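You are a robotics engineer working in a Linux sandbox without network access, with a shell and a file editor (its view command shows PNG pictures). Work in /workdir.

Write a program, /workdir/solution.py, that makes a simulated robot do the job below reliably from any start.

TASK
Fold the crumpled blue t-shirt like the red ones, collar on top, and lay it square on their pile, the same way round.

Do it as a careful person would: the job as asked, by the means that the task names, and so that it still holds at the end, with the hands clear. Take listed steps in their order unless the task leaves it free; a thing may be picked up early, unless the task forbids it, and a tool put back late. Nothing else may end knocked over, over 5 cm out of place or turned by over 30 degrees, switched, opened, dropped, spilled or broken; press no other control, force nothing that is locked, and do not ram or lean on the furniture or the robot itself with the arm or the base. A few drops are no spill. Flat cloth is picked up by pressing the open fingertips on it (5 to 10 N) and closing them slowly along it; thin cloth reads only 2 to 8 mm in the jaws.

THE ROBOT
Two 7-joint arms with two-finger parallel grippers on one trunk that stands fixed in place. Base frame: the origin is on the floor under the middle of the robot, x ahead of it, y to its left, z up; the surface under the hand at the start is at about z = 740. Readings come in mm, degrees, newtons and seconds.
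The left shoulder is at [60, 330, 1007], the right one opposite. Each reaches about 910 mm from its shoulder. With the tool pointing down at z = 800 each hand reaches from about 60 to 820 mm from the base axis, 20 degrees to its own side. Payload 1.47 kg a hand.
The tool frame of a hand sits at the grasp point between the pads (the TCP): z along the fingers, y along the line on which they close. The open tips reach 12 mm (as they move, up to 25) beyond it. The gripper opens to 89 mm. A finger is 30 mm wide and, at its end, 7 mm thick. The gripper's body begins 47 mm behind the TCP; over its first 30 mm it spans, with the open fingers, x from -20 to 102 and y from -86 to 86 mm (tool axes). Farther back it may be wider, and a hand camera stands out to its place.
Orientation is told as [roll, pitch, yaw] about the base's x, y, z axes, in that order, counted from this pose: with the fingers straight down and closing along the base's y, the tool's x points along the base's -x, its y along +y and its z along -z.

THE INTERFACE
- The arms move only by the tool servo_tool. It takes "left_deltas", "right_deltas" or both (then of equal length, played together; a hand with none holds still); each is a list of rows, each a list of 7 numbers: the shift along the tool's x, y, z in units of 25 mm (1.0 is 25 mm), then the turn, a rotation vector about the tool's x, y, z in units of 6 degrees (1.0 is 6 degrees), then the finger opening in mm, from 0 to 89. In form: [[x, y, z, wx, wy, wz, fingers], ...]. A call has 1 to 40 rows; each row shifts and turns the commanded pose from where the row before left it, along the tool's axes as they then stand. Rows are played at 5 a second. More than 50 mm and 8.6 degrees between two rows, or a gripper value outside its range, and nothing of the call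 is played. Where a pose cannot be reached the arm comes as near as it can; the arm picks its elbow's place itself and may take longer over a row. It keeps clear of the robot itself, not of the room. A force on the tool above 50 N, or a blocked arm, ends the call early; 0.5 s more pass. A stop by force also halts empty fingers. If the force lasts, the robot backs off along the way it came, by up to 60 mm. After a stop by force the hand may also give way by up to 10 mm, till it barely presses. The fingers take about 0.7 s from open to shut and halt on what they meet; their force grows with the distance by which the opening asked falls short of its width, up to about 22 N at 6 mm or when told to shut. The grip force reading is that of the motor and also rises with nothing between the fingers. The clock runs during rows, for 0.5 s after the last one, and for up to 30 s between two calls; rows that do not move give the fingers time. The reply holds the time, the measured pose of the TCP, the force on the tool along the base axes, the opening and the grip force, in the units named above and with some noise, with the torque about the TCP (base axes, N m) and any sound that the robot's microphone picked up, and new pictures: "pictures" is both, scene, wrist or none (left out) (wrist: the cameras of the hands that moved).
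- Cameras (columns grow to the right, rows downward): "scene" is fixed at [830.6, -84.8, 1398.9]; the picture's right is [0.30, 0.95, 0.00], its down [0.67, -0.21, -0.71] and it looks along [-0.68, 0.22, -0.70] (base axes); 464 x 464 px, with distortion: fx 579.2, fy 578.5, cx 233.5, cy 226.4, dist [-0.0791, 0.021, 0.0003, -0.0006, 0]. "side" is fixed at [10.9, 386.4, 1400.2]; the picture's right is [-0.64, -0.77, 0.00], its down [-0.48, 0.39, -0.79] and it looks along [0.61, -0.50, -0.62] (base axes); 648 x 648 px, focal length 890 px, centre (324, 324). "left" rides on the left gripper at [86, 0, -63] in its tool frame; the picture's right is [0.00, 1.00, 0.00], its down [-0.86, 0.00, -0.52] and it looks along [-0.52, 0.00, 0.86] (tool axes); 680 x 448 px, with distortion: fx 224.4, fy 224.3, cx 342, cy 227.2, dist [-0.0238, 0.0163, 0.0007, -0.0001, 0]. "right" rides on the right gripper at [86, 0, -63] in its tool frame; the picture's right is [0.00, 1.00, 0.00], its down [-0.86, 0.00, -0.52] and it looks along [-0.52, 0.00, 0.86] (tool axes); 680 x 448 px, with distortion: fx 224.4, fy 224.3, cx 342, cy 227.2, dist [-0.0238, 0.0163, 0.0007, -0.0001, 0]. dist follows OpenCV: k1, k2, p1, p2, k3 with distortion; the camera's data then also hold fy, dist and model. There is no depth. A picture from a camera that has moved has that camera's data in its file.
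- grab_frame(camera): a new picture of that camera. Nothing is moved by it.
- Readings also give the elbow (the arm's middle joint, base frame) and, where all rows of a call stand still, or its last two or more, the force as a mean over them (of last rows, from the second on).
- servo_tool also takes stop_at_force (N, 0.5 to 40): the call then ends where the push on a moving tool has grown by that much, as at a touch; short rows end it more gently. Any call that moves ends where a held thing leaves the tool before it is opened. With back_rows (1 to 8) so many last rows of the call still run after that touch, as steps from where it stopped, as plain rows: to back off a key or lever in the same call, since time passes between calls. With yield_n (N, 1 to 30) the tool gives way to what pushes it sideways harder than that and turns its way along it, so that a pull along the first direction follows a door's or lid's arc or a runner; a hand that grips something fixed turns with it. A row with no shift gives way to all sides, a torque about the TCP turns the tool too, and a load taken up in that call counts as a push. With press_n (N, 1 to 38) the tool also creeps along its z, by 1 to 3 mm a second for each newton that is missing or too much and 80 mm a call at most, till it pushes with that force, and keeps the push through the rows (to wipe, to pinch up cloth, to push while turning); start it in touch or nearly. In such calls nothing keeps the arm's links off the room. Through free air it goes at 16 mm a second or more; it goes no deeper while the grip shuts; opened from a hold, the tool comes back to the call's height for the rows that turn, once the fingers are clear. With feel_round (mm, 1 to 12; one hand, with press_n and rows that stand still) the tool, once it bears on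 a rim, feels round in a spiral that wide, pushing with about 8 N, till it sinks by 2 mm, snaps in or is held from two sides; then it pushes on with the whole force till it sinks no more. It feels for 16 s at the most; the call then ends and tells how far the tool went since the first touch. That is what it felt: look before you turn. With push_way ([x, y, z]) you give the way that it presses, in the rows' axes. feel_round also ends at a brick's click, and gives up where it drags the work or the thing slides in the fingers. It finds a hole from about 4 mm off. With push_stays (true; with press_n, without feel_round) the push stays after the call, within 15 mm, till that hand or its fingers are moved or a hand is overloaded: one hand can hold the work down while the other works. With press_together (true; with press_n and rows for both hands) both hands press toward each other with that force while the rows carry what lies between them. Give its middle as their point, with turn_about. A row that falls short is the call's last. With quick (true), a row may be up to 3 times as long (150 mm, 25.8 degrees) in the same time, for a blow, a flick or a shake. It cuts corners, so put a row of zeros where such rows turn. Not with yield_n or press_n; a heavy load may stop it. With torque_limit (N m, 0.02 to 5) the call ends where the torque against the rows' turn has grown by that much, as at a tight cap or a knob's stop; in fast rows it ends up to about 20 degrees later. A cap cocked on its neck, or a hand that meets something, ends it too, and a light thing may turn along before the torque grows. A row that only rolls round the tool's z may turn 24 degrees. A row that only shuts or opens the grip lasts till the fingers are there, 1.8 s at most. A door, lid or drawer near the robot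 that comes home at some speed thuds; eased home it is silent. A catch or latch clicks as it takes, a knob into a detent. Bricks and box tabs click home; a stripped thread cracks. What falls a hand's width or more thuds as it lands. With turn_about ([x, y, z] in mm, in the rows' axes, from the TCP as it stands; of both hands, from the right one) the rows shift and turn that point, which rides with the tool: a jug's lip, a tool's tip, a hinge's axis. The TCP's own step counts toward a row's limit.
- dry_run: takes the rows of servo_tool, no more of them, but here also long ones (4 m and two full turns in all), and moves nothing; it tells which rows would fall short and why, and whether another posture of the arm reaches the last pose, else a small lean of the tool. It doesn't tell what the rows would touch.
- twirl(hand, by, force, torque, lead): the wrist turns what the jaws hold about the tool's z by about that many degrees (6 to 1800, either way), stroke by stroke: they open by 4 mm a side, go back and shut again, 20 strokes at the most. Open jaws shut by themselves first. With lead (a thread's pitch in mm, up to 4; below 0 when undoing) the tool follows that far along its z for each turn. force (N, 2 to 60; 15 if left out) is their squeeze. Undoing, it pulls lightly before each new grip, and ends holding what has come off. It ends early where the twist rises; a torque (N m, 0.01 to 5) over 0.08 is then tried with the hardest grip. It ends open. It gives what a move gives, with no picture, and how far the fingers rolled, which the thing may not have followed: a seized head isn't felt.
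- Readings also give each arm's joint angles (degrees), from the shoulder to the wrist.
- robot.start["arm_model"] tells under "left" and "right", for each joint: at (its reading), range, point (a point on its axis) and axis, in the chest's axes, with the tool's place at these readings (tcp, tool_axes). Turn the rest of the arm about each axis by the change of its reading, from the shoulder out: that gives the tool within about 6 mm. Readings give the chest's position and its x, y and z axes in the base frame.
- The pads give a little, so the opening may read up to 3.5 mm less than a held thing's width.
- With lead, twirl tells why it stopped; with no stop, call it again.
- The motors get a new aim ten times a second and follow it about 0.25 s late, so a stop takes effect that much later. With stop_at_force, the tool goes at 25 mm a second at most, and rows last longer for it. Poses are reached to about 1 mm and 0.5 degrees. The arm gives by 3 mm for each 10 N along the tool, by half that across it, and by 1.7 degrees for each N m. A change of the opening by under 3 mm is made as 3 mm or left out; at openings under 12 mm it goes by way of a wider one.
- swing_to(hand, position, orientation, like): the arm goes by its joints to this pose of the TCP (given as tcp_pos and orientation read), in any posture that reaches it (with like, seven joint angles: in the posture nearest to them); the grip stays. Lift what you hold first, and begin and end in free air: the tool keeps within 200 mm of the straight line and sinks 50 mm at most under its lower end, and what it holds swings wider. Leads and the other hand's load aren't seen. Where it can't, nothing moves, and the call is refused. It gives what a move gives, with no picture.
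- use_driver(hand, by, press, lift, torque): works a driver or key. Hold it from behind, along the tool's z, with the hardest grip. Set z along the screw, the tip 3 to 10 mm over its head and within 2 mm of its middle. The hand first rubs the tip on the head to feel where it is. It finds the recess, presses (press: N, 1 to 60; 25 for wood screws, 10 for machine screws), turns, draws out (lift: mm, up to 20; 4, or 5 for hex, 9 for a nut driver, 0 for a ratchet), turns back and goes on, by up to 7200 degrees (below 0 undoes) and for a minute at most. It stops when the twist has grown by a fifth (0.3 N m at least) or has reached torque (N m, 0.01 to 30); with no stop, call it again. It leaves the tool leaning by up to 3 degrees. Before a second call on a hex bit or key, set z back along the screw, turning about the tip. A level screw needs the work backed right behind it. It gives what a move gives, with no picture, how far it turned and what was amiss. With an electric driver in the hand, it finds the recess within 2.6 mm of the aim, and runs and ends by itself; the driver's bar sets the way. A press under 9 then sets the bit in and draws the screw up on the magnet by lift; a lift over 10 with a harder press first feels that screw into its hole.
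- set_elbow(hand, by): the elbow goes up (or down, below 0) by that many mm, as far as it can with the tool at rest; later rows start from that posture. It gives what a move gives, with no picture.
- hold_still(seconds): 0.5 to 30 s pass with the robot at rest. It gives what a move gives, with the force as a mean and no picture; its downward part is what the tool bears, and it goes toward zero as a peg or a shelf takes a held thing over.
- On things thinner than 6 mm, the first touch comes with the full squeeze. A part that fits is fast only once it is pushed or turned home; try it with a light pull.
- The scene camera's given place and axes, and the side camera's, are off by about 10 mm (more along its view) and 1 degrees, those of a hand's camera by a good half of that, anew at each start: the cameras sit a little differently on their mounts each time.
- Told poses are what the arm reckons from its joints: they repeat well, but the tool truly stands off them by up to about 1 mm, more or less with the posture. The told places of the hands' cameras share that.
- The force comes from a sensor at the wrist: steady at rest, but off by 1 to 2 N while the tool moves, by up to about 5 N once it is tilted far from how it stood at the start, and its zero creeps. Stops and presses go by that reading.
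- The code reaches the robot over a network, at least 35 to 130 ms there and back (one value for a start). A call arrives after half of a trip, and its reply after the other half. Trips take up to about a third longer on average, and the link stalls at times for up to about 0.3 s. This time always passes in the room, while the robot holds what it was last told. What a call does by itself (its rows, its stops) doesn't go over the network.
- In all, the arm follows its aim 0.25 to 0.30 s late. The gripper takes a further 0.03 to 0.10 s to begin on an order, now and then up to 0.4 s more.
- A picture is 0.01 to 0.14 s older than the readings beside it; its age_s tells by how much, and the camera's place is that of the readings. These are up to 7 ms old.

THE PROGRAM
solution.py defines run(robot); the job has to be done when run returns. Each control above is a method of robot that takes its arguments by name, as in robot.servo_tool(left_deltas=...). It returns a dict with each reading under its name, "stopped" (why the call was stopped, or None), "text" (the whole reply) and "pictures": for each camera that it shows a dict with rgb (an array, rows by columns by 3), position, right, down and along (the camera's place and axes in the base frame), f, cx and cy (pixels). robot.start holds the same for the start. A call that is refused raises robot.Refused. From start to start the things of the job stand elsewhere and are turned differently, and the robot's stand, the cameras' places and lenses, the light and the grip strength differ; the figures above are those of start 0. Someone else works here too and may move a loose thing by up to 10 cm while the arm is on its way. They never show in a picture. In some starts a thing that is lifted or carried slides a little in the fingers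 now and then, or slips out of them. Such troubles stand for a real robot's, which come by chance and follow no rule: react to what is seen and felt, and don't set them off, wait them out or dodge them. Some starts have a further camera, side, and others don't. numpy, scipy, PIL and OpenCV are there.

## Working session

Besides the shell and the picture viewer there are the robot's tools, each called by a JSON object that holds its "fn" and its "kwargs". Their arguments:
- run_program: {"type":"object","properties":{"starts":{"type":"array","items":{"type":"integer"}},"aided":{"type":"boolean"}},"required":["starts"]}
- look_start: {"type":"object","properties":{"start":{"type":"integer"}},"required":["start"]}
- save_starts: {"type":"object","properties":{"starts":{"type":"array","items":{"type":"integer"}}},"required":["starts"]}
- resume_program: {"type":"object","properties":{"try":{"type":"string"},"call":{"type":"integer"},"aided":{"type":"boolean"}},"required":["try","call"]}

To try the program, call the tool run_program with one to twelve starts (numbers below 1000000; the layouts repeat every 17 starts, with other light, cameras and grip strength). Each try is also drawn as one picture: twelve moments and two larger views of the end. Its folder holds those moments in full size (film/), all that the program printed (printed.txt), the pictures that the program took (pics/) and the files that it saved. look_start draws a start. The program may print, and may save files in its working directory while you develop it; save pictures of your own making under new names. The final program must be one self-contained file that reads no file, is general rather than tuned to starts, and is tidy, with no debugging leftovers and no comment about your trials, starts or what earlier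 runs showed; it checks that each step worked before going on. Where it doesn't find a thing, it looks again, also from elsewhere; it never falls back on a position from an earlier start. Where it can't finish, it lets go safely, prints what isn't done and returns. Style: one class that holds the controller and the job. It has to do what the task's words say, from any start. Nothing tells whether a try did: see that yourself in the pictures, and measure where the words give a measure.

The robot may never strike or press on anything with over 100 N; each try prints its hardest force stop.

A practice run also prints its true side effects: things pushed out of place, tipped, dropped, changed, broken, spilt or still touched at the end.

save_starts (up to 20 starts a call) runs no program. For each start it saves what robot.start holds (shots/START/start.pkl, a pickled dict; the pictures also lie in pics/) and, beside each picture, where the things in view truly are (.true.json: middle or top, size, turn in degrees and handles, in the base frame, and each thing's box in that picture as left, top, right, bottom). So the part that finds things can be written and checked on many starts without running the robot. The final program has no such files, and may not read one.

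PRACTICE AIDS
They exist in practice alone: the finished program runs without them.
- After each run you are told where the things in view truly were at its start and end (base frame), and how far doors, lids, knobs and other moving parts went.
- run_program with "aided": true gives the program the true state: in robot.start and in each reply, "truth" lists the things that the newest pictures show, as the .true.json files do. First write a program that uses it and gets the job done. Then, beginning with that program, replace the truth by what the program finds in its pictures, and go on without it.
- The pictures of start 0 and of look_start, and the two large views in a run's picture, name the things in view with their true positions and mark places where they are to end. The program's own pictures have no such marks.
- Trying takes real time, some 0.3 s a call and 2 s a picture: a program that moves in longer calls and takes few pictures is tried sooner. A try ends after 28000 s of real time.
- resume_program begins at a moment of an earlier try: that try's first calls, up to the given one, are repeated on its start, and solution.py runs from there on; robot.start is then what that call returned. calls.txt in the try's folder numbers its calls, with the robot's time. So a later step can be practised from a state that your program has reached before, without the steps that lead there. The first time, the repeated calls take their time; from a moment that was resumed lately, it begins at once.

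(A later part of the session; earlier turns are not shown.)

```bash
cd /workdir; cat src/d_spread.py
```

```text
    # ------------------------------------------------------------------ spreading out

    def survey(self):
        """Set up the cameras, find the pile and choose the working place. Gives where the shirt is."""
        pictures = self.now['pictures']
        uncalibrated = [hand for hand in SIDE if not self.calibrate(hand, pictures[hand])]
        shirts = [self.shirt_in(pictures[hand], hand, 20) for hand in SIDE]
        shirts = [shirt for shirt in shirts if shirt is not None]
        start = min(shirts, key=lambda shirt: area(shirt.mask)).centre if shirts else np.array([520.0, 0.0])
        self.middle = start[1]
        picture, hand = self.find_pile([start + shift for shift in ((-60, -380), (-60, -700), (-60, 380), (-60, 0))])
        for each in uncalibrated:
            self.calibrate(each, self.robot.grab_frame(camera=each)['pictures'][each])
        x, y = self.pile.centre
        self.free_side = 1 if start[1] > y else -1
        self.table_edge = self.edge_in(picture, hand, y + 300 * self.free_side) or x - 130
        self.collar_x = max(self.table_edge + 30, 295)
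        self.choose_place()
        return start

    def find_pile(self, guesses):
        """Look down on the pile at the guessed places in turn. Gives the picture that shows it."""
        for attempt in range(len(guesses) + 1):
            point = guesses.pop(0)
            picture, hand = self.picture_of(point)
            pile = self.pile_in(picture, hand)
            if pile is not None and (attempt > 1 or np.linalg.norm(pile.centre - point) < 170):
                self.pile = pile
                return picture, hand
            if pile is not None:
                guesses.insert(0, pile.centre)
            elif not guesses:
                break
        raise RuntimeError('the pile of red shirts is not to be seen')

    def beside_pile(self, y, least, most):
        """The y nearest to the given one that lies between least and most from the pile's middle, on the free side."""
        return self.pile.centre[1] + self.free_side * np.clip(self.free_side * (y - self.pile.centre[1]), least, most)

    def choose_place(self):
        """Work next to the pile, as nearly between the arms as its place allows."""
        self.middle = self.beside_pile(0, 382, 510)

    def place(self, x=LENGTH / 2):
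        """The point of the working place that lies that far beyond the collar."""
        return np.array([self.collar_x + x, self.middle])

    def line(self):
        """Middle, bearing and length of the line from the right fingertips to the left ones."""
        left, right = self.aim['left'][:2], self.aim['right'][:2]
        return (left + right) / 2, 90 + wrap(angle_of(left - right) - 90), np.linalg.norm(left - right)

    def twists(self):
        """How each hand is turned from square with that line."""
        return {hand: self.aim[hand][3] + 90 - self.line()[1] for hand in SIDE}

    def abreast(self, stations, span, twists=None):
        """Waypoints for both hands, span apart, at stations of (middle, bearing of their line, height).

        With twists the hands turn along with their line; without them they face away from their shoulders.
        """
        ways = {hand: [] for hand in SIDE}
        for middle, bearing, height in stations:
            for hand, side in SIDE.items():
                point = middle + side * span / 2 * way(bearing)
                ahead = angle_of(point - SHOULDER[hand][:2])
                heading = np.clip(bearing - 90 + twists[hand], ahead - TWIST, ahead + TWIST) if twists else ahead
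                ways[hand].append(self.reaching(hand, point, height, heading))
        return ways

    def carry(self, ways, pace=STEADY, **options):
        """Move what is held. True if every hand got there and still holds it."""
        return self.go(ways, **pace, **options) and all(self.holds(hand) for hand in ways)

    def lift(self, middle, bearing, height, twists=None):
        """Lift the cloth in both hands to that place, a little slack between them."""
        start, turn, span = self.line()
        count = 2 + int(abs(bearing - turn) // 30)
        stations = [(start + (middle - start) * k / count, turn + (bearing - turn) * k / count,
                     120 + (height - 120) * k / count) for k in range(1, count + 1)]
        ways = self.abreast(stations, max(0.88 * span, min(span, 170)), twists)
        return self.carry({hand: [self.shifted(hand, np.r_[0.06 * (start - self.aim[hand][:2]), 90])] + ways[hand]
                           for hand in SIDE})

    def stretch(self, most):
        """Draw the hands apart till the cloth between them is just taut."""
        _, bearing, span = self.line()
        apart = np.r_[way(bearing), 0]
        for _ in range(3):
            before = (self.force('right') - self.force('left')) @ apart / 2
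            if self.go({hand: [self.shifted(hand, side * (most - span) / 2 * apart)] for hand, side in SIDE.items()},
                       step=5, turn=8, stop_at_force=1.8):
                break
            span = self.line()[2]
            if span > most - 10 or (self.force('right') - self.force('left')) @ apart / 2 - before > 0.7:
                break
            if not all(self.holds(hand) for hand in SIDE):
                break
        return all(self.holds(hand) for hand in SIDE)

    def trail(self, hand):
        """Lift what one hand holds and trail it over the working place."""
        other = OTHER[hand]
        self.go({other: [self.shifted(other, [0, 0, 0], 60)] * 2 + [self.clear_of_table(other, 260)]}, **STEADY)
        self.go({other: [self.parked(other)], hand: [self.clear_of_table(hand, 420)]}, **STEADY)
        self.go({hand: [self.reaching(hand, self.place(x), height, angle_of(self.place(x) - SHOULDER[hand][:2]))
                        for x, height in ((330, 450), (300, 380), (30, 25))]}, **STEADY)

    def put_down(self):
        """Lay down whatever hangs from a hand, and let go."""
        hanging = [hand for hand in SIDE if self.holds(hand) and self.aim[hand][2] > TABLE + 70]
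        if hanging:
            self.trail(hanging[0])
        self.let_go()

    def fetch(self, shirt):
        """Bring the shirt onto the working place by any part of it that one hand can get at."""
        points = GRID[::4, ::4][ndimage.binary_erosion(shirt.mask, iterations=12)[::4, ::4]]
        points = points[(np.abs(self.off_pile(points) - 25) > 60) & (points[:, 0] > self.table_edge + 30)]
        for point in points[np.argsort(-np.linalg.norm(points - shirt.centre, axis=1))]:
            hand = 'left' if point[1] > 0 else 'right'
            if np.linalg.norm(point - SHOULDER[hand][:2]) < 800:
                if self.grab(hand, point):
                    self.trail(hand)
                return self.let_go()
        raise RuntimeError('the shirt lies out of reach')

    def draw_in(self, twists=None):
        """Lay out what hangs from both hands, from the far end of the working place toward the robot. True if done."""
        path = ((455, 445), (455, 378), (385, 325), (110, 62), (62, 12))
        ways = self.abreast([(self.place(x), 90, height) for x, height in path], self.line()[2] - 8, twists)
        return self.carry(ways) and self.go({hand: self.stroke_off(hand, way(180), 40) for hand in SIDE}, **GENTLE)

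    def draw_across(self):
        """Trail what hangs from both hands away from the pile. True if done.

        Its trailing corners end one behind the other, so that either hand can take either one.
        """
        middle, _, span = self.line()
        span, side = span - 16, self.free_side
        x, y = max(self.table_edge + 85, 350) + span / 2, self.beside_pile(30 * side, 215, 570)
        stations = [((middle + [x, y - 60 * side]) / 2, 90 + 40 * side, 490)]
        stations += [(np.array([x, y + on * side]), 90 + turn * side, height)
                     for on, turn, height in ((-60, 80, 490), (40, 80, 420), (160, 78, 280), (280, 66, 140))]
        done = self.carry(self.abreast(stations, span))
        if done:
            self.let_go()
        return done

    def lay_by_tips(self, spots, across):
        """Hang the shirt from two of its tips and trail it out. True if done."""
        if not (self.pinch(spots) and self.lift(self.place(190), np.clip(self.line()[1], 70, 110), 480) and self.stretch(520)):
            return False
        span = self.line()[2]
        if across and 230 < span < 330:
            self.trailing = way(-90 * self.free_side)
            return self.draw_across()
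        self.trailing = way(0) if span < 400 else None
        return self.draw_in()

    def lay_by_edge(self, spots):
        """Hang the shirt from two spots of one edge and lay it with that edge toward the robot. True if done."""
        if not self.pinch(spots):
            return False
        twists = self.twists()
        return self.lift(self.place(250), 90, 460, twists) and self.stretch(330) and self.draw_in(twists)

    def lay_by_hem(self, spots):
        """Hang the shirt from its hem's corners and draw it out flat, the hem away from the robot. True if done."""
        hanging, lying = ({hand: -turn * side for hand, side in SIDE.items()} for turn in (10, 45))
        if not (self.pinch(spots, 54) and self.lift(self.place(70), 90, 470, hanging) and self.stretch(330)):
            return False
        span = min(self.line()[2] - 6, 282)
        path = ((-130, 450), (-130, 365), (-70, 340), (290, 70))
        ways = self.abreast([(self.place(x), 90, height) for x, height in path], span, hanging)
        last = self.abreast([(self.place(LENGTH - 30), 90, 12)], span, lying)
        return self.carry({hand: ways[hand] + last[hand] for hand in SIDE}) and self.go(
            {hand: [self.shifted(hand, [out, out * side, up], 30) for out, up in ((0, 0), (3, 0), (22, 0), (34, 70))]
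             for hand, side in SIDE.items()}, **GENTLE)

    @staticmethod
    def hand_out(left, right):
        """The spots for the two hands. Of two hands on one edge the nearer leans back; side by side they turn their cameras apart."""
        spots = {'left': copy(left), 'right': copy(right)}
        for hand, spot in spots.items():
            away, ahead = spot.edge - spots[OTHER[hand]].edge, angle_of(spot.edge - SHOULDER[hand][:2])
            if unit(away) @ spot.out > 0.6:
                continue
            if abs(away[0]) > abs(away[1]):
                spot.tilt = 16 if away[0] < 0 else 0
            elif np.linalg.norm(away) < 290:
                spot.heading = ahead + np.clip(wrap(angle_of(away) - ahead), -70, 70)
        return spots

    def either_way(self, first, second):
        """Both ways to hand out two spots, first that in which each hand takes the one more to its side."""
        return sorted((self.hand_out(first, second), self.hand_out(second, first)), key=lambda spots: sum(
            np.linalg.norm(spot.edge - SHOULDER[hand][:2]) ** 2 for hand, spot in spots.items()))

    def hem_spots(self, shirt, hem_way):
        """Spots at the corners that point that way, handed out so that the shirt will be laid face down."""
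        spots = {}
        for hand, side in SIDE.items():
            out = unit(hem_way + side * (-1 if shirt.face_up else 1) * left_of(hem_way))
            spots[hand] = self.spot(self.extreme(shirt, out), out, depth=28)
        line = spots['left'].edge - spots['right'].edge
        for hand, side in SIDE.items():
            spots[hand].heading = wrap(angle_of(line) - 90) - 45 * side
        return [spots] if 170 < np.linalg.norm(line) < 370 else []

    def shoulder_spots(self, shirt, edges, along):
        """Spots on the shoulders, handed out so that the shirt will be laid face down."""
        places = np.clip(np.median(edges.sides(345, 365), 1) + [25, -25], -125, 125)[::-1 if shirt.face_up else 1]
        return [self.hand_out(*(self.spot(edges.at(edges.ends(u - 10, u + 10)[1].max(), u), along, depth=24, ease=4)
                                for u in places))]

    def flank_spots(self, edges, along, side, places, thick=3):
        """Choices of spots at two places along one side."""
        breadth = side * edges.sides(0, 400)[int(side > 0)]
        return self.either_way(*(self.spot(edges.at(v, side * breadth[v - 12:v + 13].max()), side * left_of(along),
                                           thick=thick, ease=3) for v in places))

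    def tip_spots(self, shirt, far_apart):
        """Choices of spots at two tips of the shirt: its two ends, or neighbours about a hem's width apart."""
        hull = cv2.approxPolyDP(cv2.convexHull(shirt.rim.astype(np.float32)), 4 if far_apart else 22, True)[:, 0]
        if far_apart or len(hull) < 3:
            pairs = [max(((a, b) for a in hull for b in hull), key=lambda pair: np.linalg.norm(pair[0] - pair[1]))]
        else:
            pairs = sorted(zip(hull, np.roll(hull, 1, 0)), key=lambda pair: abs(np.linalg.norm(pair[0] - pair[1]) - 330))
        for pair in pairs[:3]:
            outs = [unit(tip - shirt.centre) for tip in pair]
            near = [SimpleNamespace(rim=shirt.rim[np.linalg.norm(shirt.rim - tip, axis=1) < 40]) for tip in pair]
            if np.linalg.norm(pair[0] - pair[1]) > 170:
                yield from self.either_way(*(self.spot(self.extreme(part, out), out, ease=2) for part, out in zip(near, outs)))

    def ways_to_lay(self, shirt):
        """The ways to hang and lay the shirt next, each with its rank (lowest first), its name and its choices of spots.

        Hanging frees the edge opposite to the hands. So a shirt that lies open but not
        flat is taken by its shoulders, its hem and its better side in turn, one that is
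        folded lengthwise by a long side, and any other by its tips.
        """
        fit = self.match_outline(shirt)
        centre, size, turn = cv2.minAreaRect(shirt.rim.astype(np.float32))
        bundle = area(shirt.mask) < 60000
        yield 1.5, 'ends' if bundle else 'tips', self.tip_spots(shirt, bundle)
        yield 9, 'ends' if bundle else 'tips', self.tip_spots(shirt, not bundle)
        if fit.overlap > 0.7:
            edges = self.profile(shirt, fit.hem, fit.along)
            breadths = np.abs(edges.sides(0, 340))
            better = 2 * (breadths[:, 30:200].min(1) + 0.3 * breadths[:, 200:].mean(1)).argmax() - 1
            sleeves_out = breadths[:, 250:].max(1).min() > 170
            yield 0 if fit.along[0] < -0.7 else 0.15, 'shoulders', self.shoulder_spots(shirt, edges, fit.along)
            yield 0.1, 'hem', self.hem_spots(shirt, -fit.along)
            if fit.overlap > 0.85:
                yield from ((1.2, 'flank', self.flank_spots(edges, fit.along, side, (25, 320))) for side in (better, -better))
            else:
                yield 0.2 if sleeves_out else -0.5, 'flank', self.flank_spots(edges, fit.along, better, (25, 320))
        elif self.trailing is not None:
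            yield 0, 'trailing corners', self.hem_spots(shirt, self.trailing)
        if fit.overlap <= 0.7 and 395 < max(size) < 460 and min(size) < 310 and area(shirt.mask) > max(58000, 0.66 * np.prod(size)):
            along = way(180 + wrap(turn + 90 * (size[1] > size[0]), 180))
            edges = self.profile(shirt, centre - along * max(size) / 2, along)
            for side in (1, -1)[::1 if centre[1] > 0 else -1]:
                yield 0.6, 'fold', self.flank_spots(edges, along, side, (45, 360), thick=6)

    def next_lay(self, shirt, lays):
        """The best way to lay the shirt that the hands can take, and its spots. Ways that were taken lately rank worse."""
        for _, how, choices in sorted(self.ways_to_lay(shirt), key=lambda each: each[0] + lays[-3:].count(each[1])):
            for spots in choices:
                if unit(spots['left'].edge - spots['right'].edge)[1] > -0.6 and self.can_take(spots):
                    return how, spots
        return None, None

    def lies_ready(self, shirt, slack):
        """Whether the shirt lies flat, face down and square on the working place, to within slack."""
        fit = self.match_outline(shirt)
        if shirt.face_up or fit.overlap < 0.84 or fit.along[0] > -0.98 or abs(fit.hem[1] - self.middle) > 70:
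            return False
        hem, along = self.fold_axis(shirt)
        edges = self.profile(shirt, hem, along)
        shortfalls = [296 - np.diff(edges.sides(40, 200), axis=0).min(), 416 - edges.ends(-80, 80).max(),
                      abs(along[1]) * LENGTH - 38,
                      np.abs(edges.ends(-115, 115)[0]).max() - 15, 175 - np.abs(edges.sides(250, 340)).max(1).min()]
        return max(shortfalls) < slack and self.off_pile(shirt.rim).min() > 35

    def spread(self, point):
        """Get the shirt flat and face down with its collar toward the robot. Gives it as it then lies.

        The last lay is one by the shoulders if it can be, since that leaves no pleats.
        """
        lays, failures = [], 0
        while self.now['clock'] < TIME_LIMIT:
            shirt = self.look(point)
            how, spots = self.next_lay(shirt, lays)
            slack = self.slack + 3 * max(0, lays.count('shoulders') - 1)
            if (how != 'shoulders' or 'shoulders' in lays[-3:]) and self.lies_ready(shirt, slack):
                return shirt
            point, trailing, self.trailing = self.place(), self.trailing, None
            if how is None or failures > 1 or area(shirt.mask & (self.off_pile(GRID) < 0)) > 3000:
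                self.fetch(shirt)
                failures = 0
                continue
            lays.append(how)
            if how in ('ends', 'tips'):
                done = self.lay_by_tips(spots, across=how == 'ends')
            else:
                done = self.lay_by_hem(spots) if how in ('hem', 'trailing corners') else self.lay_by_edge(spots)
            if done:
                failures = 0
                if self.trailing is not None:
                    point = np.array([point[0], self.line()[0][1] + 100 * self.trailing[1]])
                continue
            lifted = any(self.aim[hand][6] == 0 and self.aim[hand][2] > TABLE + 40 for hand in SIDE)
            point, self.trailing = (point, None) if lifted else (shirt.centre, trailing)
            self.put_down()
            failures = 0 if lifted else failures + 1
        raise RuntimeError('the shirt could not be spread out')
```

```bash
cd /workdir; cat src/e_fold.py
```

```text
    # ------------------------------------------------------------------ folding

    def arc(self, hand, start, end, shares, height, lean, dodge=(0, 0)):
        """Poses on the low arc along which a gripped edge is turned over, ending at that height."""
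        top = 0.35 * np.linalg.norm(end - start)
        return [self.reaching(hand, start + share * (end - start), top * (4 * share * (1 - share)) ** 0.9 + height * share ** 0.5,
                              self.aim[hand][3], lean + share * np.array(dodge)) for share in shares]

    def stroke_off(self, hand, onward, length):
        """Poses with which the fingers open and stroke the gripped edge flat."""
        return [self.shifted(hand, np.r_[on * onward, up], 30)
                for on, up in ((8, 0), (14, 0), (length - 15, 1), (length, 10), (length, 70))]

    def slip_off(self, hand):
        """Open the leaning fingers and draw them back along themselves. True if done."""
        back = -tool_frame(self.aim[hand])[1][:, 2]
        return self.go({hand: [self.shifted(hand, off * back + [0, 0, up], 26)
                               for off, up in ((2, 4), (6, 6), (35, 6), (60, 25))]}, **STEADY)

    def fold_axis(self, shirt):
        """Middle of the flat shirt's hem and the way from there to the middle of its collar."""
        fit = self.match_outline(shirt)
        edges = self.profile(shirt, fit.hem, fit.along)
        waist = edges.at(140, np.median(edges.sides(100, 180).mean(0)))
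        top = np.interp(np.abs(np.arange(-120, 121)), *np.array(HALF_OUTLINE[:2:-1]).T[::-1])
        offset = min(range(-35, 36), key=lambda u: np.std(edges.ends(u - 120, u + 120)[1] - top))
        along = unit(edges.at(LENGTH, offset) - waist)
        return waist + along * np.median(self.profile(shirt, waist - 140 * along, along).ends(-90, 90)[0] - 140), along

    def side_spots(self, shirt, flat, hem, along, near, sleeve_first):
        """Spots on the parts of the near hand's side that still stick out, each with the end of its fold.

        The near hand takes the sleeve and the other one the hem; where that is too far, the
        near hand takes them in turn. The hem is folded a little narrower than the chest,
        which will cover it, and the second side makes up for the first.
        """
        far, side = OTHER[near], -SIDE[near]
        out = side * left_of(along)
        (opposite, breadth), (_, whole) = (
            ndimage.maximum_filter1d((side * self.profile(each, hem, along).sides(0, 400))[::side] * [[-1], [1]], 25)
            for each in (shirt, flat))

        def spot_at(v, half, **posture):
            edge = hem + v * along + breadth[v] * out
            spot = self.spot(edge, out, depth=np.clip(78 - self.off_pile(edge), 26, 40), **posture)
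            spot.end = hem + v * along + (2 * half + BEND + spot.depth - max(breadth[v], whole[v])) * out
            return spot

        def widest(first, last):
            return first + int((ndimage.uniform_filter1d(breadth, 30)[first:last] - 0.15 * np.arange(last - first)).argmax())

        spots, half = {}, self.pile.width / 2
        folded = np.median(opposite[310:380])
        chest, waist = np.clip(2 * half - folded, half - 3, half + 8) if folded < half + 30 else half, half - 5
        if breadth[270:335].max() > half + 34:
            spots[near] = spot_at(widest(298, 315), chest, tilt=16, ease=3)
        if breadth[20:60 if spots else 100].max() > half + 14:
            corners = (spot_at(v, waist, swing=-30 * SIDE[far]) for v in range(22, 47, 6))
            corner = next((spot for spot in corners if self.grip_posture(far, spot)), None) if spots else None
            if corner is not None:
                spots[far] = corner
            elif not (spots and sleeve_first):
                spots[near] = spot_at(widest(40, 100), waist - 10, ease=2)
        return spots

    def turn_in(self, spots, near, height):
        """Turn the spots over onto the shirt's back and slip the fingers out, one hand after the other."""
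        if not self.pinch(spots):
            return
        first = OTHER[near] if OTHER[near] in spots else near
        ways = {}
        for hand, spot in spots.items():
            facing = way(self.aim[hand][3])
            lean = facing * (self.aim[hand][4:6] @ facing)
            dodge = -spot.out * max(0, ONWARD + lean @ spot.out) if hand == first else (-16, 26 * SIDE[hand])
            ways[hand] = self.arc(hand, spot.edge - spot.depth * spot.out, spot.end, (0.15, 0.5, 0.82, 1),
                                  height + 8 if hand != first else height if hand == near else 14, lean, dodge)
        if not (self.carry(ways, GENTLE) and self.slip_off(first)) or len(spots) == 1:
            return
        aside = self.parked(first) + [0, 50 * SIDE[first], 0, 0, 0, 0, 0]
        self.go({first: [self.shifted(first, [0, 200 * SIDE[first], 110]), aside]}, **FAST)
        laid = self.reaching(near, spots[near].end, height, self.aim[near][3], -ONWARD * spots[near].out - (16, 0))
        if self.carry({near: [laid]}):
            self.slip_off(near)

    def strip_frame(self, shirt, hem, along):
        """The frame set anew on the middle line and the end of the folded shirt."""
        edges = self.profile(shirt, hem, along)
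        first = int(np.median(edges.ends(-55, 55)[0]))
        middles = edges.sides(first + 20, max(edges.ends(-80, 80)[1].max() - 45, first + 60)).mean(0)
        slope, offset = np.polyfit(first + 20 + np.arange(len(middles)), middles, 1)
        return edges.at(first, offset + slope * first), unit(along + slope * left_of(along))

    def fold_sides(self, flat):
        """Fold both sides over the back. Gives the shirt as it then lies and its frame; None if that went wrong."""
        shirt, (hem, along) = flat, self.fold_axis(flat)
        for near, height in zip(('right', 'left')[::self.free_side], (15, 22)):
            for turn in range(4):
                spots = self.side_spots(shirt, flat, hem, along, near, sleeve_first=turn % 2 == 1)
                if not spots:
                    break
                self.turn_in(spots, near, height)
                self.put_down()
                shirt = self.look(hem + along * LENGTH / 2, 6)
                if self.lies_ready(shirt, self.slack):
                    flat, (hem, along) = shirt, self.fold_axis(shirt)
        lopsided = abs(np.median(self.profile(shirt, hem, along).sides(300, 380).mean(0)))
        hem, along = self.strip_frame(shirt, hem, along)
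        edges = self.profile(shirt, hem, along)
        widths = np.diff(edges.sides(30, 380), axis=0) - self.pile.width
        faults = [widths.max() - 32, -8 - widths.max(), -45 - widths.min(), lopsided - 20,
                  abs(edges.ends(-80, 80)[1].max() - LENGTH) - 30]
        return (shirt, hem, along) if max(faults) < self.slack else None

    def hem_end(self, hem, along):
        """Middle of the strip's hem end, which is near hem, from the hands' newest pictures of their own sides."""
        v, u = np.arange(-50.0, 130, 2), np.arange(0.0, 140, 2)
        shift = np.zeros(2)
        for hand, side in SIDE.items():
            out = -side * left_of(along)
            blue = self.colours(self.now['pictures'][hand], hand, hem + v[:, None] * along + u[:, None, None] * out, 6).blue
            first = int(np.median(blue[:25].argmax(1)))
            if not 0 < first < 55:
                return hem
            shift += (v[first] * along + np.percentile((blue * u[:, None]).max(0)[first + 5:first + 35], 75) * out) / 2
        return hem + shift

    def fold_in_half(self, shirt, hem, along):
        """Draw the shirt within easy reach and bring its shoulders over to the hem, so that the collar lies on top.

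        The shoulders are kept low, so that the sleeves stay in. Gives the middle of the
        fold and the way from there to the collar; None if that went wrong.
        """
        for _ in range(3):
            edges = self.profile(shirt, hem, along)
            length = edges.ends(-80, 80)[1].max()
            corners = np.median(edges.sides(length - 70, length - 45), 1) + [15, -15]
            spots = {hand: self.spot(edges.at(edges.ends(u - 12, u + 12)[1].max(), u), along, depth=38,
                                     heading=90 * SIDE[hand], tilt=-4, ease=4) for hand, u in zip(SIDE, corners)}
            if np.diff(corners)[0] > 120 and self.pinch(spots, width=55):
                break
            self.let_go()
            shirt = self.look(hem + along * LENGTH / 2, 8)
            hem, along = self.strip_frame(shirt, hem, along)
        else:
            return None
        grips = {hand: np.array([along, left_of(along)]) @ (spot.edge - spot.depth * along - hem) for hand, spot in spots.items()}
        overlap = 2 * self.pile.length + 76 - length
        draw = max(0, hem[0] - 640)

        def ways(stations):
            return {hand: [self.reaching(hand, hem + (v + share * (length - overlap - 8 - 2 * v)) * along + u * left_of(along),
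                                         height, self.aim[hand][3], (0, 8 * SIDE[hand])) for share, height in stations]
                    for hand, (v, u) in grips.items()}

        lifted = ways([(0, 16)])
        hem = hem + draw * along
        over = ways([(0, 16), (0.1, 45), (0.25, 68), (0.72, 68)])
        if not self.carry({hand: lifted[hand] + over[hand] for hand in SIDE}, GENTLE, pictures='wrist'):
            return None
        fold = hem + (length - overlap) / 2 * along
        hem = self.hem_end(hem, along)
        along = unit(fold - hem)
        if not self.carry(ways([(0.88, 52), (1, 17)]), GENTLE):
            return None
        self.go({hand: self.stroke_off(hand, -along, 60) for hand in SIDE}, **GENTLE)
        return hem + (length - overlap) / 2 * along, -along

    def package(self, shirt, along):
        """The rectangle round the folded shirt, whose collar points about that way, and by how much it fails to be neat."""
        middle, size, turn = cv2.minAreaRect(GRID[shirt.mask].astype(np.float32))
        along = way(angle_of(along) + wrap(turn - angle_of(along), 90))
        length, width = size if abs(along @ way(turn)) > 0.7 else size[::-1]
        edges = self.profile(shirt, middle - length / 2 * along, along)
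        sides, fold = np.abs(edges.sides(24, length - 45)), edges.ends(24 - width / 2, width / 2 - 24)[0]
        faults = [abs(length - self.pile.length - 15) - 20, abs(width - self.pile.width - 11) - 19,
                  width / 2 - np.median(sides, 1).min() - 16, width / 2 - sides.min() - 24, np.median(fold) - 12, fold.max() - 24,
                  abs((shirt.mark - middle) @ left_of(along)) - 28 if shirt.face_up else np.inf]
        return SimpleNamespace(middle=np.array(middle), along=along, length=length, width=width, fault=max(faults))

    def package_spots(self, shirt, package, v, **posture):
        """Spots on both sides of the folded shirt, that far from its fold."""
        edges = self.profile(shirt, package.middle - package.length / 2 * package.along, package.along)
        return {hand: self.spot(edges.at(v, side * (side * edges.sides(v - 12, v + 12)).max()),
                                side * left_of(package.along), heading=0, ease=5, **posture) for hand, side in SIDE.items()}

    # ------------------------------------------------------------------ laying it on the pile

    def push_pile(self, target, lean):
        """Slide the pile sideways over the table with both fingertips of the nearer hand, leaning back from it."""
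        hand = 'left' if self.free_side < 0 else 'right'
        ahead = np.array([0, np.sign(target[1] - self.pile.centre[1])])
        behind = -(self.pile.width / 2 + 21) * ahead

        def at(point, height):
            return self.reaching(hand, point + behind, height, angle_of(-ahead), -lean * ahead, 89)

        self.unwind()
        start = self.pile.centre - 25 * ahead
        if self.go({hand: [self.clear_of_table(hand, 200), at(start, 200), at(start, 110)]}, **FAST):
            self.go({hand: [at(start, 10), at(start, -6)]}, step=20, turn=8, stop_at_force=8)
            if self.aim[hand][2] < TABLE + 10 and self.go({hand: [at(target, -6)]}, step=20, turn=8):
                self.pile.mark.centre = self.pile.mark.centre + target - self.pile.centre
                self.pile.centre = target
        self.go({hand: [self.shifted(hand, np.r_[-20 * ahead, up]) for up in (0, 130)]}, **STEADY)

    def carry_to_pile(self, shirt, package):
        """Carry the folded shirt by its sides near the collar, which keeps the loose ends shut. True if it got there."""
        for _ in range(3):
            along, length = package.along, package.length
            fold, hang = package.middle - length / 2 * along, min(length - 76, LENGTH - 69 - length)
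            spots = self.package_spots(shirt, package, hang, depth=44, thick=23)
            if self.pinch(spots, width=66):
                break
            self.let_go()
            shirt = self.look(shirt.centre, 14)
            package = self.package(shirt, along)
        else:
            return False
        grips = {hand: (spot.edge - spot.depth * spot.out - fold) @ left_of(along) + 4 * SIDE[hand]
                 for hand, spot in spots.items()}

        def ways(origin, turn, stations, tilt=8):
            return {hand: [self.reaching(hand, origin + v * way(turn) + grips[hand] * left_of(way(turn)), height, turn,
                                         30 * side * left_of(way(turn)) - tilt * way(turn))
                           for v, height in stations] for hand, side in SIDE.items()}

        def target():
            return self.pile.centre + (1 - length / 2) * way(self.pile.angle), self.pile.angle

        if not (self.carry(ways(fold, angle_of(along), [(hang - 10, 60), (hang - 70, 170), (30, 270)]), GENTLE)
                and self.carry(ways(*target(), [(max(-65, 250 - target()[0][0]), 270)], 14), pictures='wrist')):
            return False
        for hand in SIDE:
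            self.follow_pile(self.now['pictures'][hand], hand, 14)
        if not self.carry(ways(*target(), [(-8, hang + 55), (hang / 2, hang / 2 + 52), (hang, 58)]), GENTLE):
            return False
        aside = np.r_[left_of(way(self.pile.angle)), 0]
        return self.go({hand: [self.shifted(hand, side * out * aside + [0, 0, up], 24)
                               for out, up in ((2, 0), (4, 0), (35, 6), (55, 60))] for hand, side in SIDE.items()}, **GENTLE)

    def lies_on_pile(self, before, slack):
        """Whether the shirt lies square on the pile, as neat as before, with hardly any red showing round it."""
        picture, hand = self.picture_of(self.pile.centre)
        shirt = self.shirt_in(picture, hand, 58)
        if shirt is None:
            return False
        along = way(self.pile.angle)
        now = self.package(shirt, along)
        beyond = np.abs((shirt.rim - self.pile.centre) @ np.array([along, left_of(along)]).T).max(0)
        bare = self.colours(picture, hand, GRID, 34).red & ~ndimage.maximum_filter(shirt.mask, 27)
        bare &= (self.off_pile(GRID) < 120) & (GRID[..., 0] > self.table_edge + 30)
        faults = [now.fault - max(before.fault, 0) - 5, now.length - before.length - 14,
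                  *(beyond - [self.pile.length / 2 + 29, self.pile.width / 2 + 28])]
        return area(bare) < 800 and max(faults) < slack

    def lay_on_pile(self, fold, along):
        """Lay the folded shirt on the pile. True if it then lies well there.

        A shirt that isn't neat is hung from its shoulders instead, so that it falls open
        again. A pile that is too far for both hands is slid nearer and then back to its place.
        """
        shirt = self.look(fold + along * self.pile.length / 2, 14)
        package = self.package(shirt, along)
        neat, last_attempt = package.fault < self.slack, self.now['clock'] > PATIENCE
        if not (neat or last_attempt):
            self.lay_by_edge(self.package_spots(shirt, package, package.length - 34, depth=22, thick=8))
            return False
        guesses = [(0, 0), (0, 120), (0, -120), (-120, 0)]
        self.find_pile([self.pile.centre + shift for shift in guesses])
        home = self.pile.centre
        too_far = np.linalg.norm(home - SHOULDER['left' if self.free_side > 0 else 'right'][:2]) > 925
        if too_far:
            self.push_pile(np.array([max(home[0] - 45, self.table_edge + 125), package.middle[1] - 255 * self.free_side]), 0)
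            self.find_pile([self.pile.centre + shift for shift in guesses])
        carried = self.carry_to_pile(shirt, package)
        self.put_down()
        done = neat and carried and self.lies_on_pile(package, self.slack)
        if too_far:
            self.push_pile(home, 18)
            if np.linalg.norm(self.pile.centre - home) > 30:
                raise RuntimeError('the pile could not be slid back to its place')
            done = done and self.lies_on_pile(package, 20)
        if carried and last_attempt and not done:
            raise RuntimeError('the shirt lies on the pile, but not as neatly as the others')
        return done

    def run(self):
        """Spread, fold and stack the shirt, and begin again wherever a check fails."""
        try:
            point = self.survey()
            while True:
                strip = self.fold_sides(self.spread(point))
                folded = strip and self.fold_in_half(*strip)
                if folded and self.lay_on_pile(*folded):
                    return
                self.put_down()
                point, self.slack = self.place(), self.slack + 2.5
        except (RuntimeError, self.robot.Refused) as reason:
            print('Not done:', reason)
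            self.put_down()


def run(robot):
    ShirtFolder(robot).run()
```

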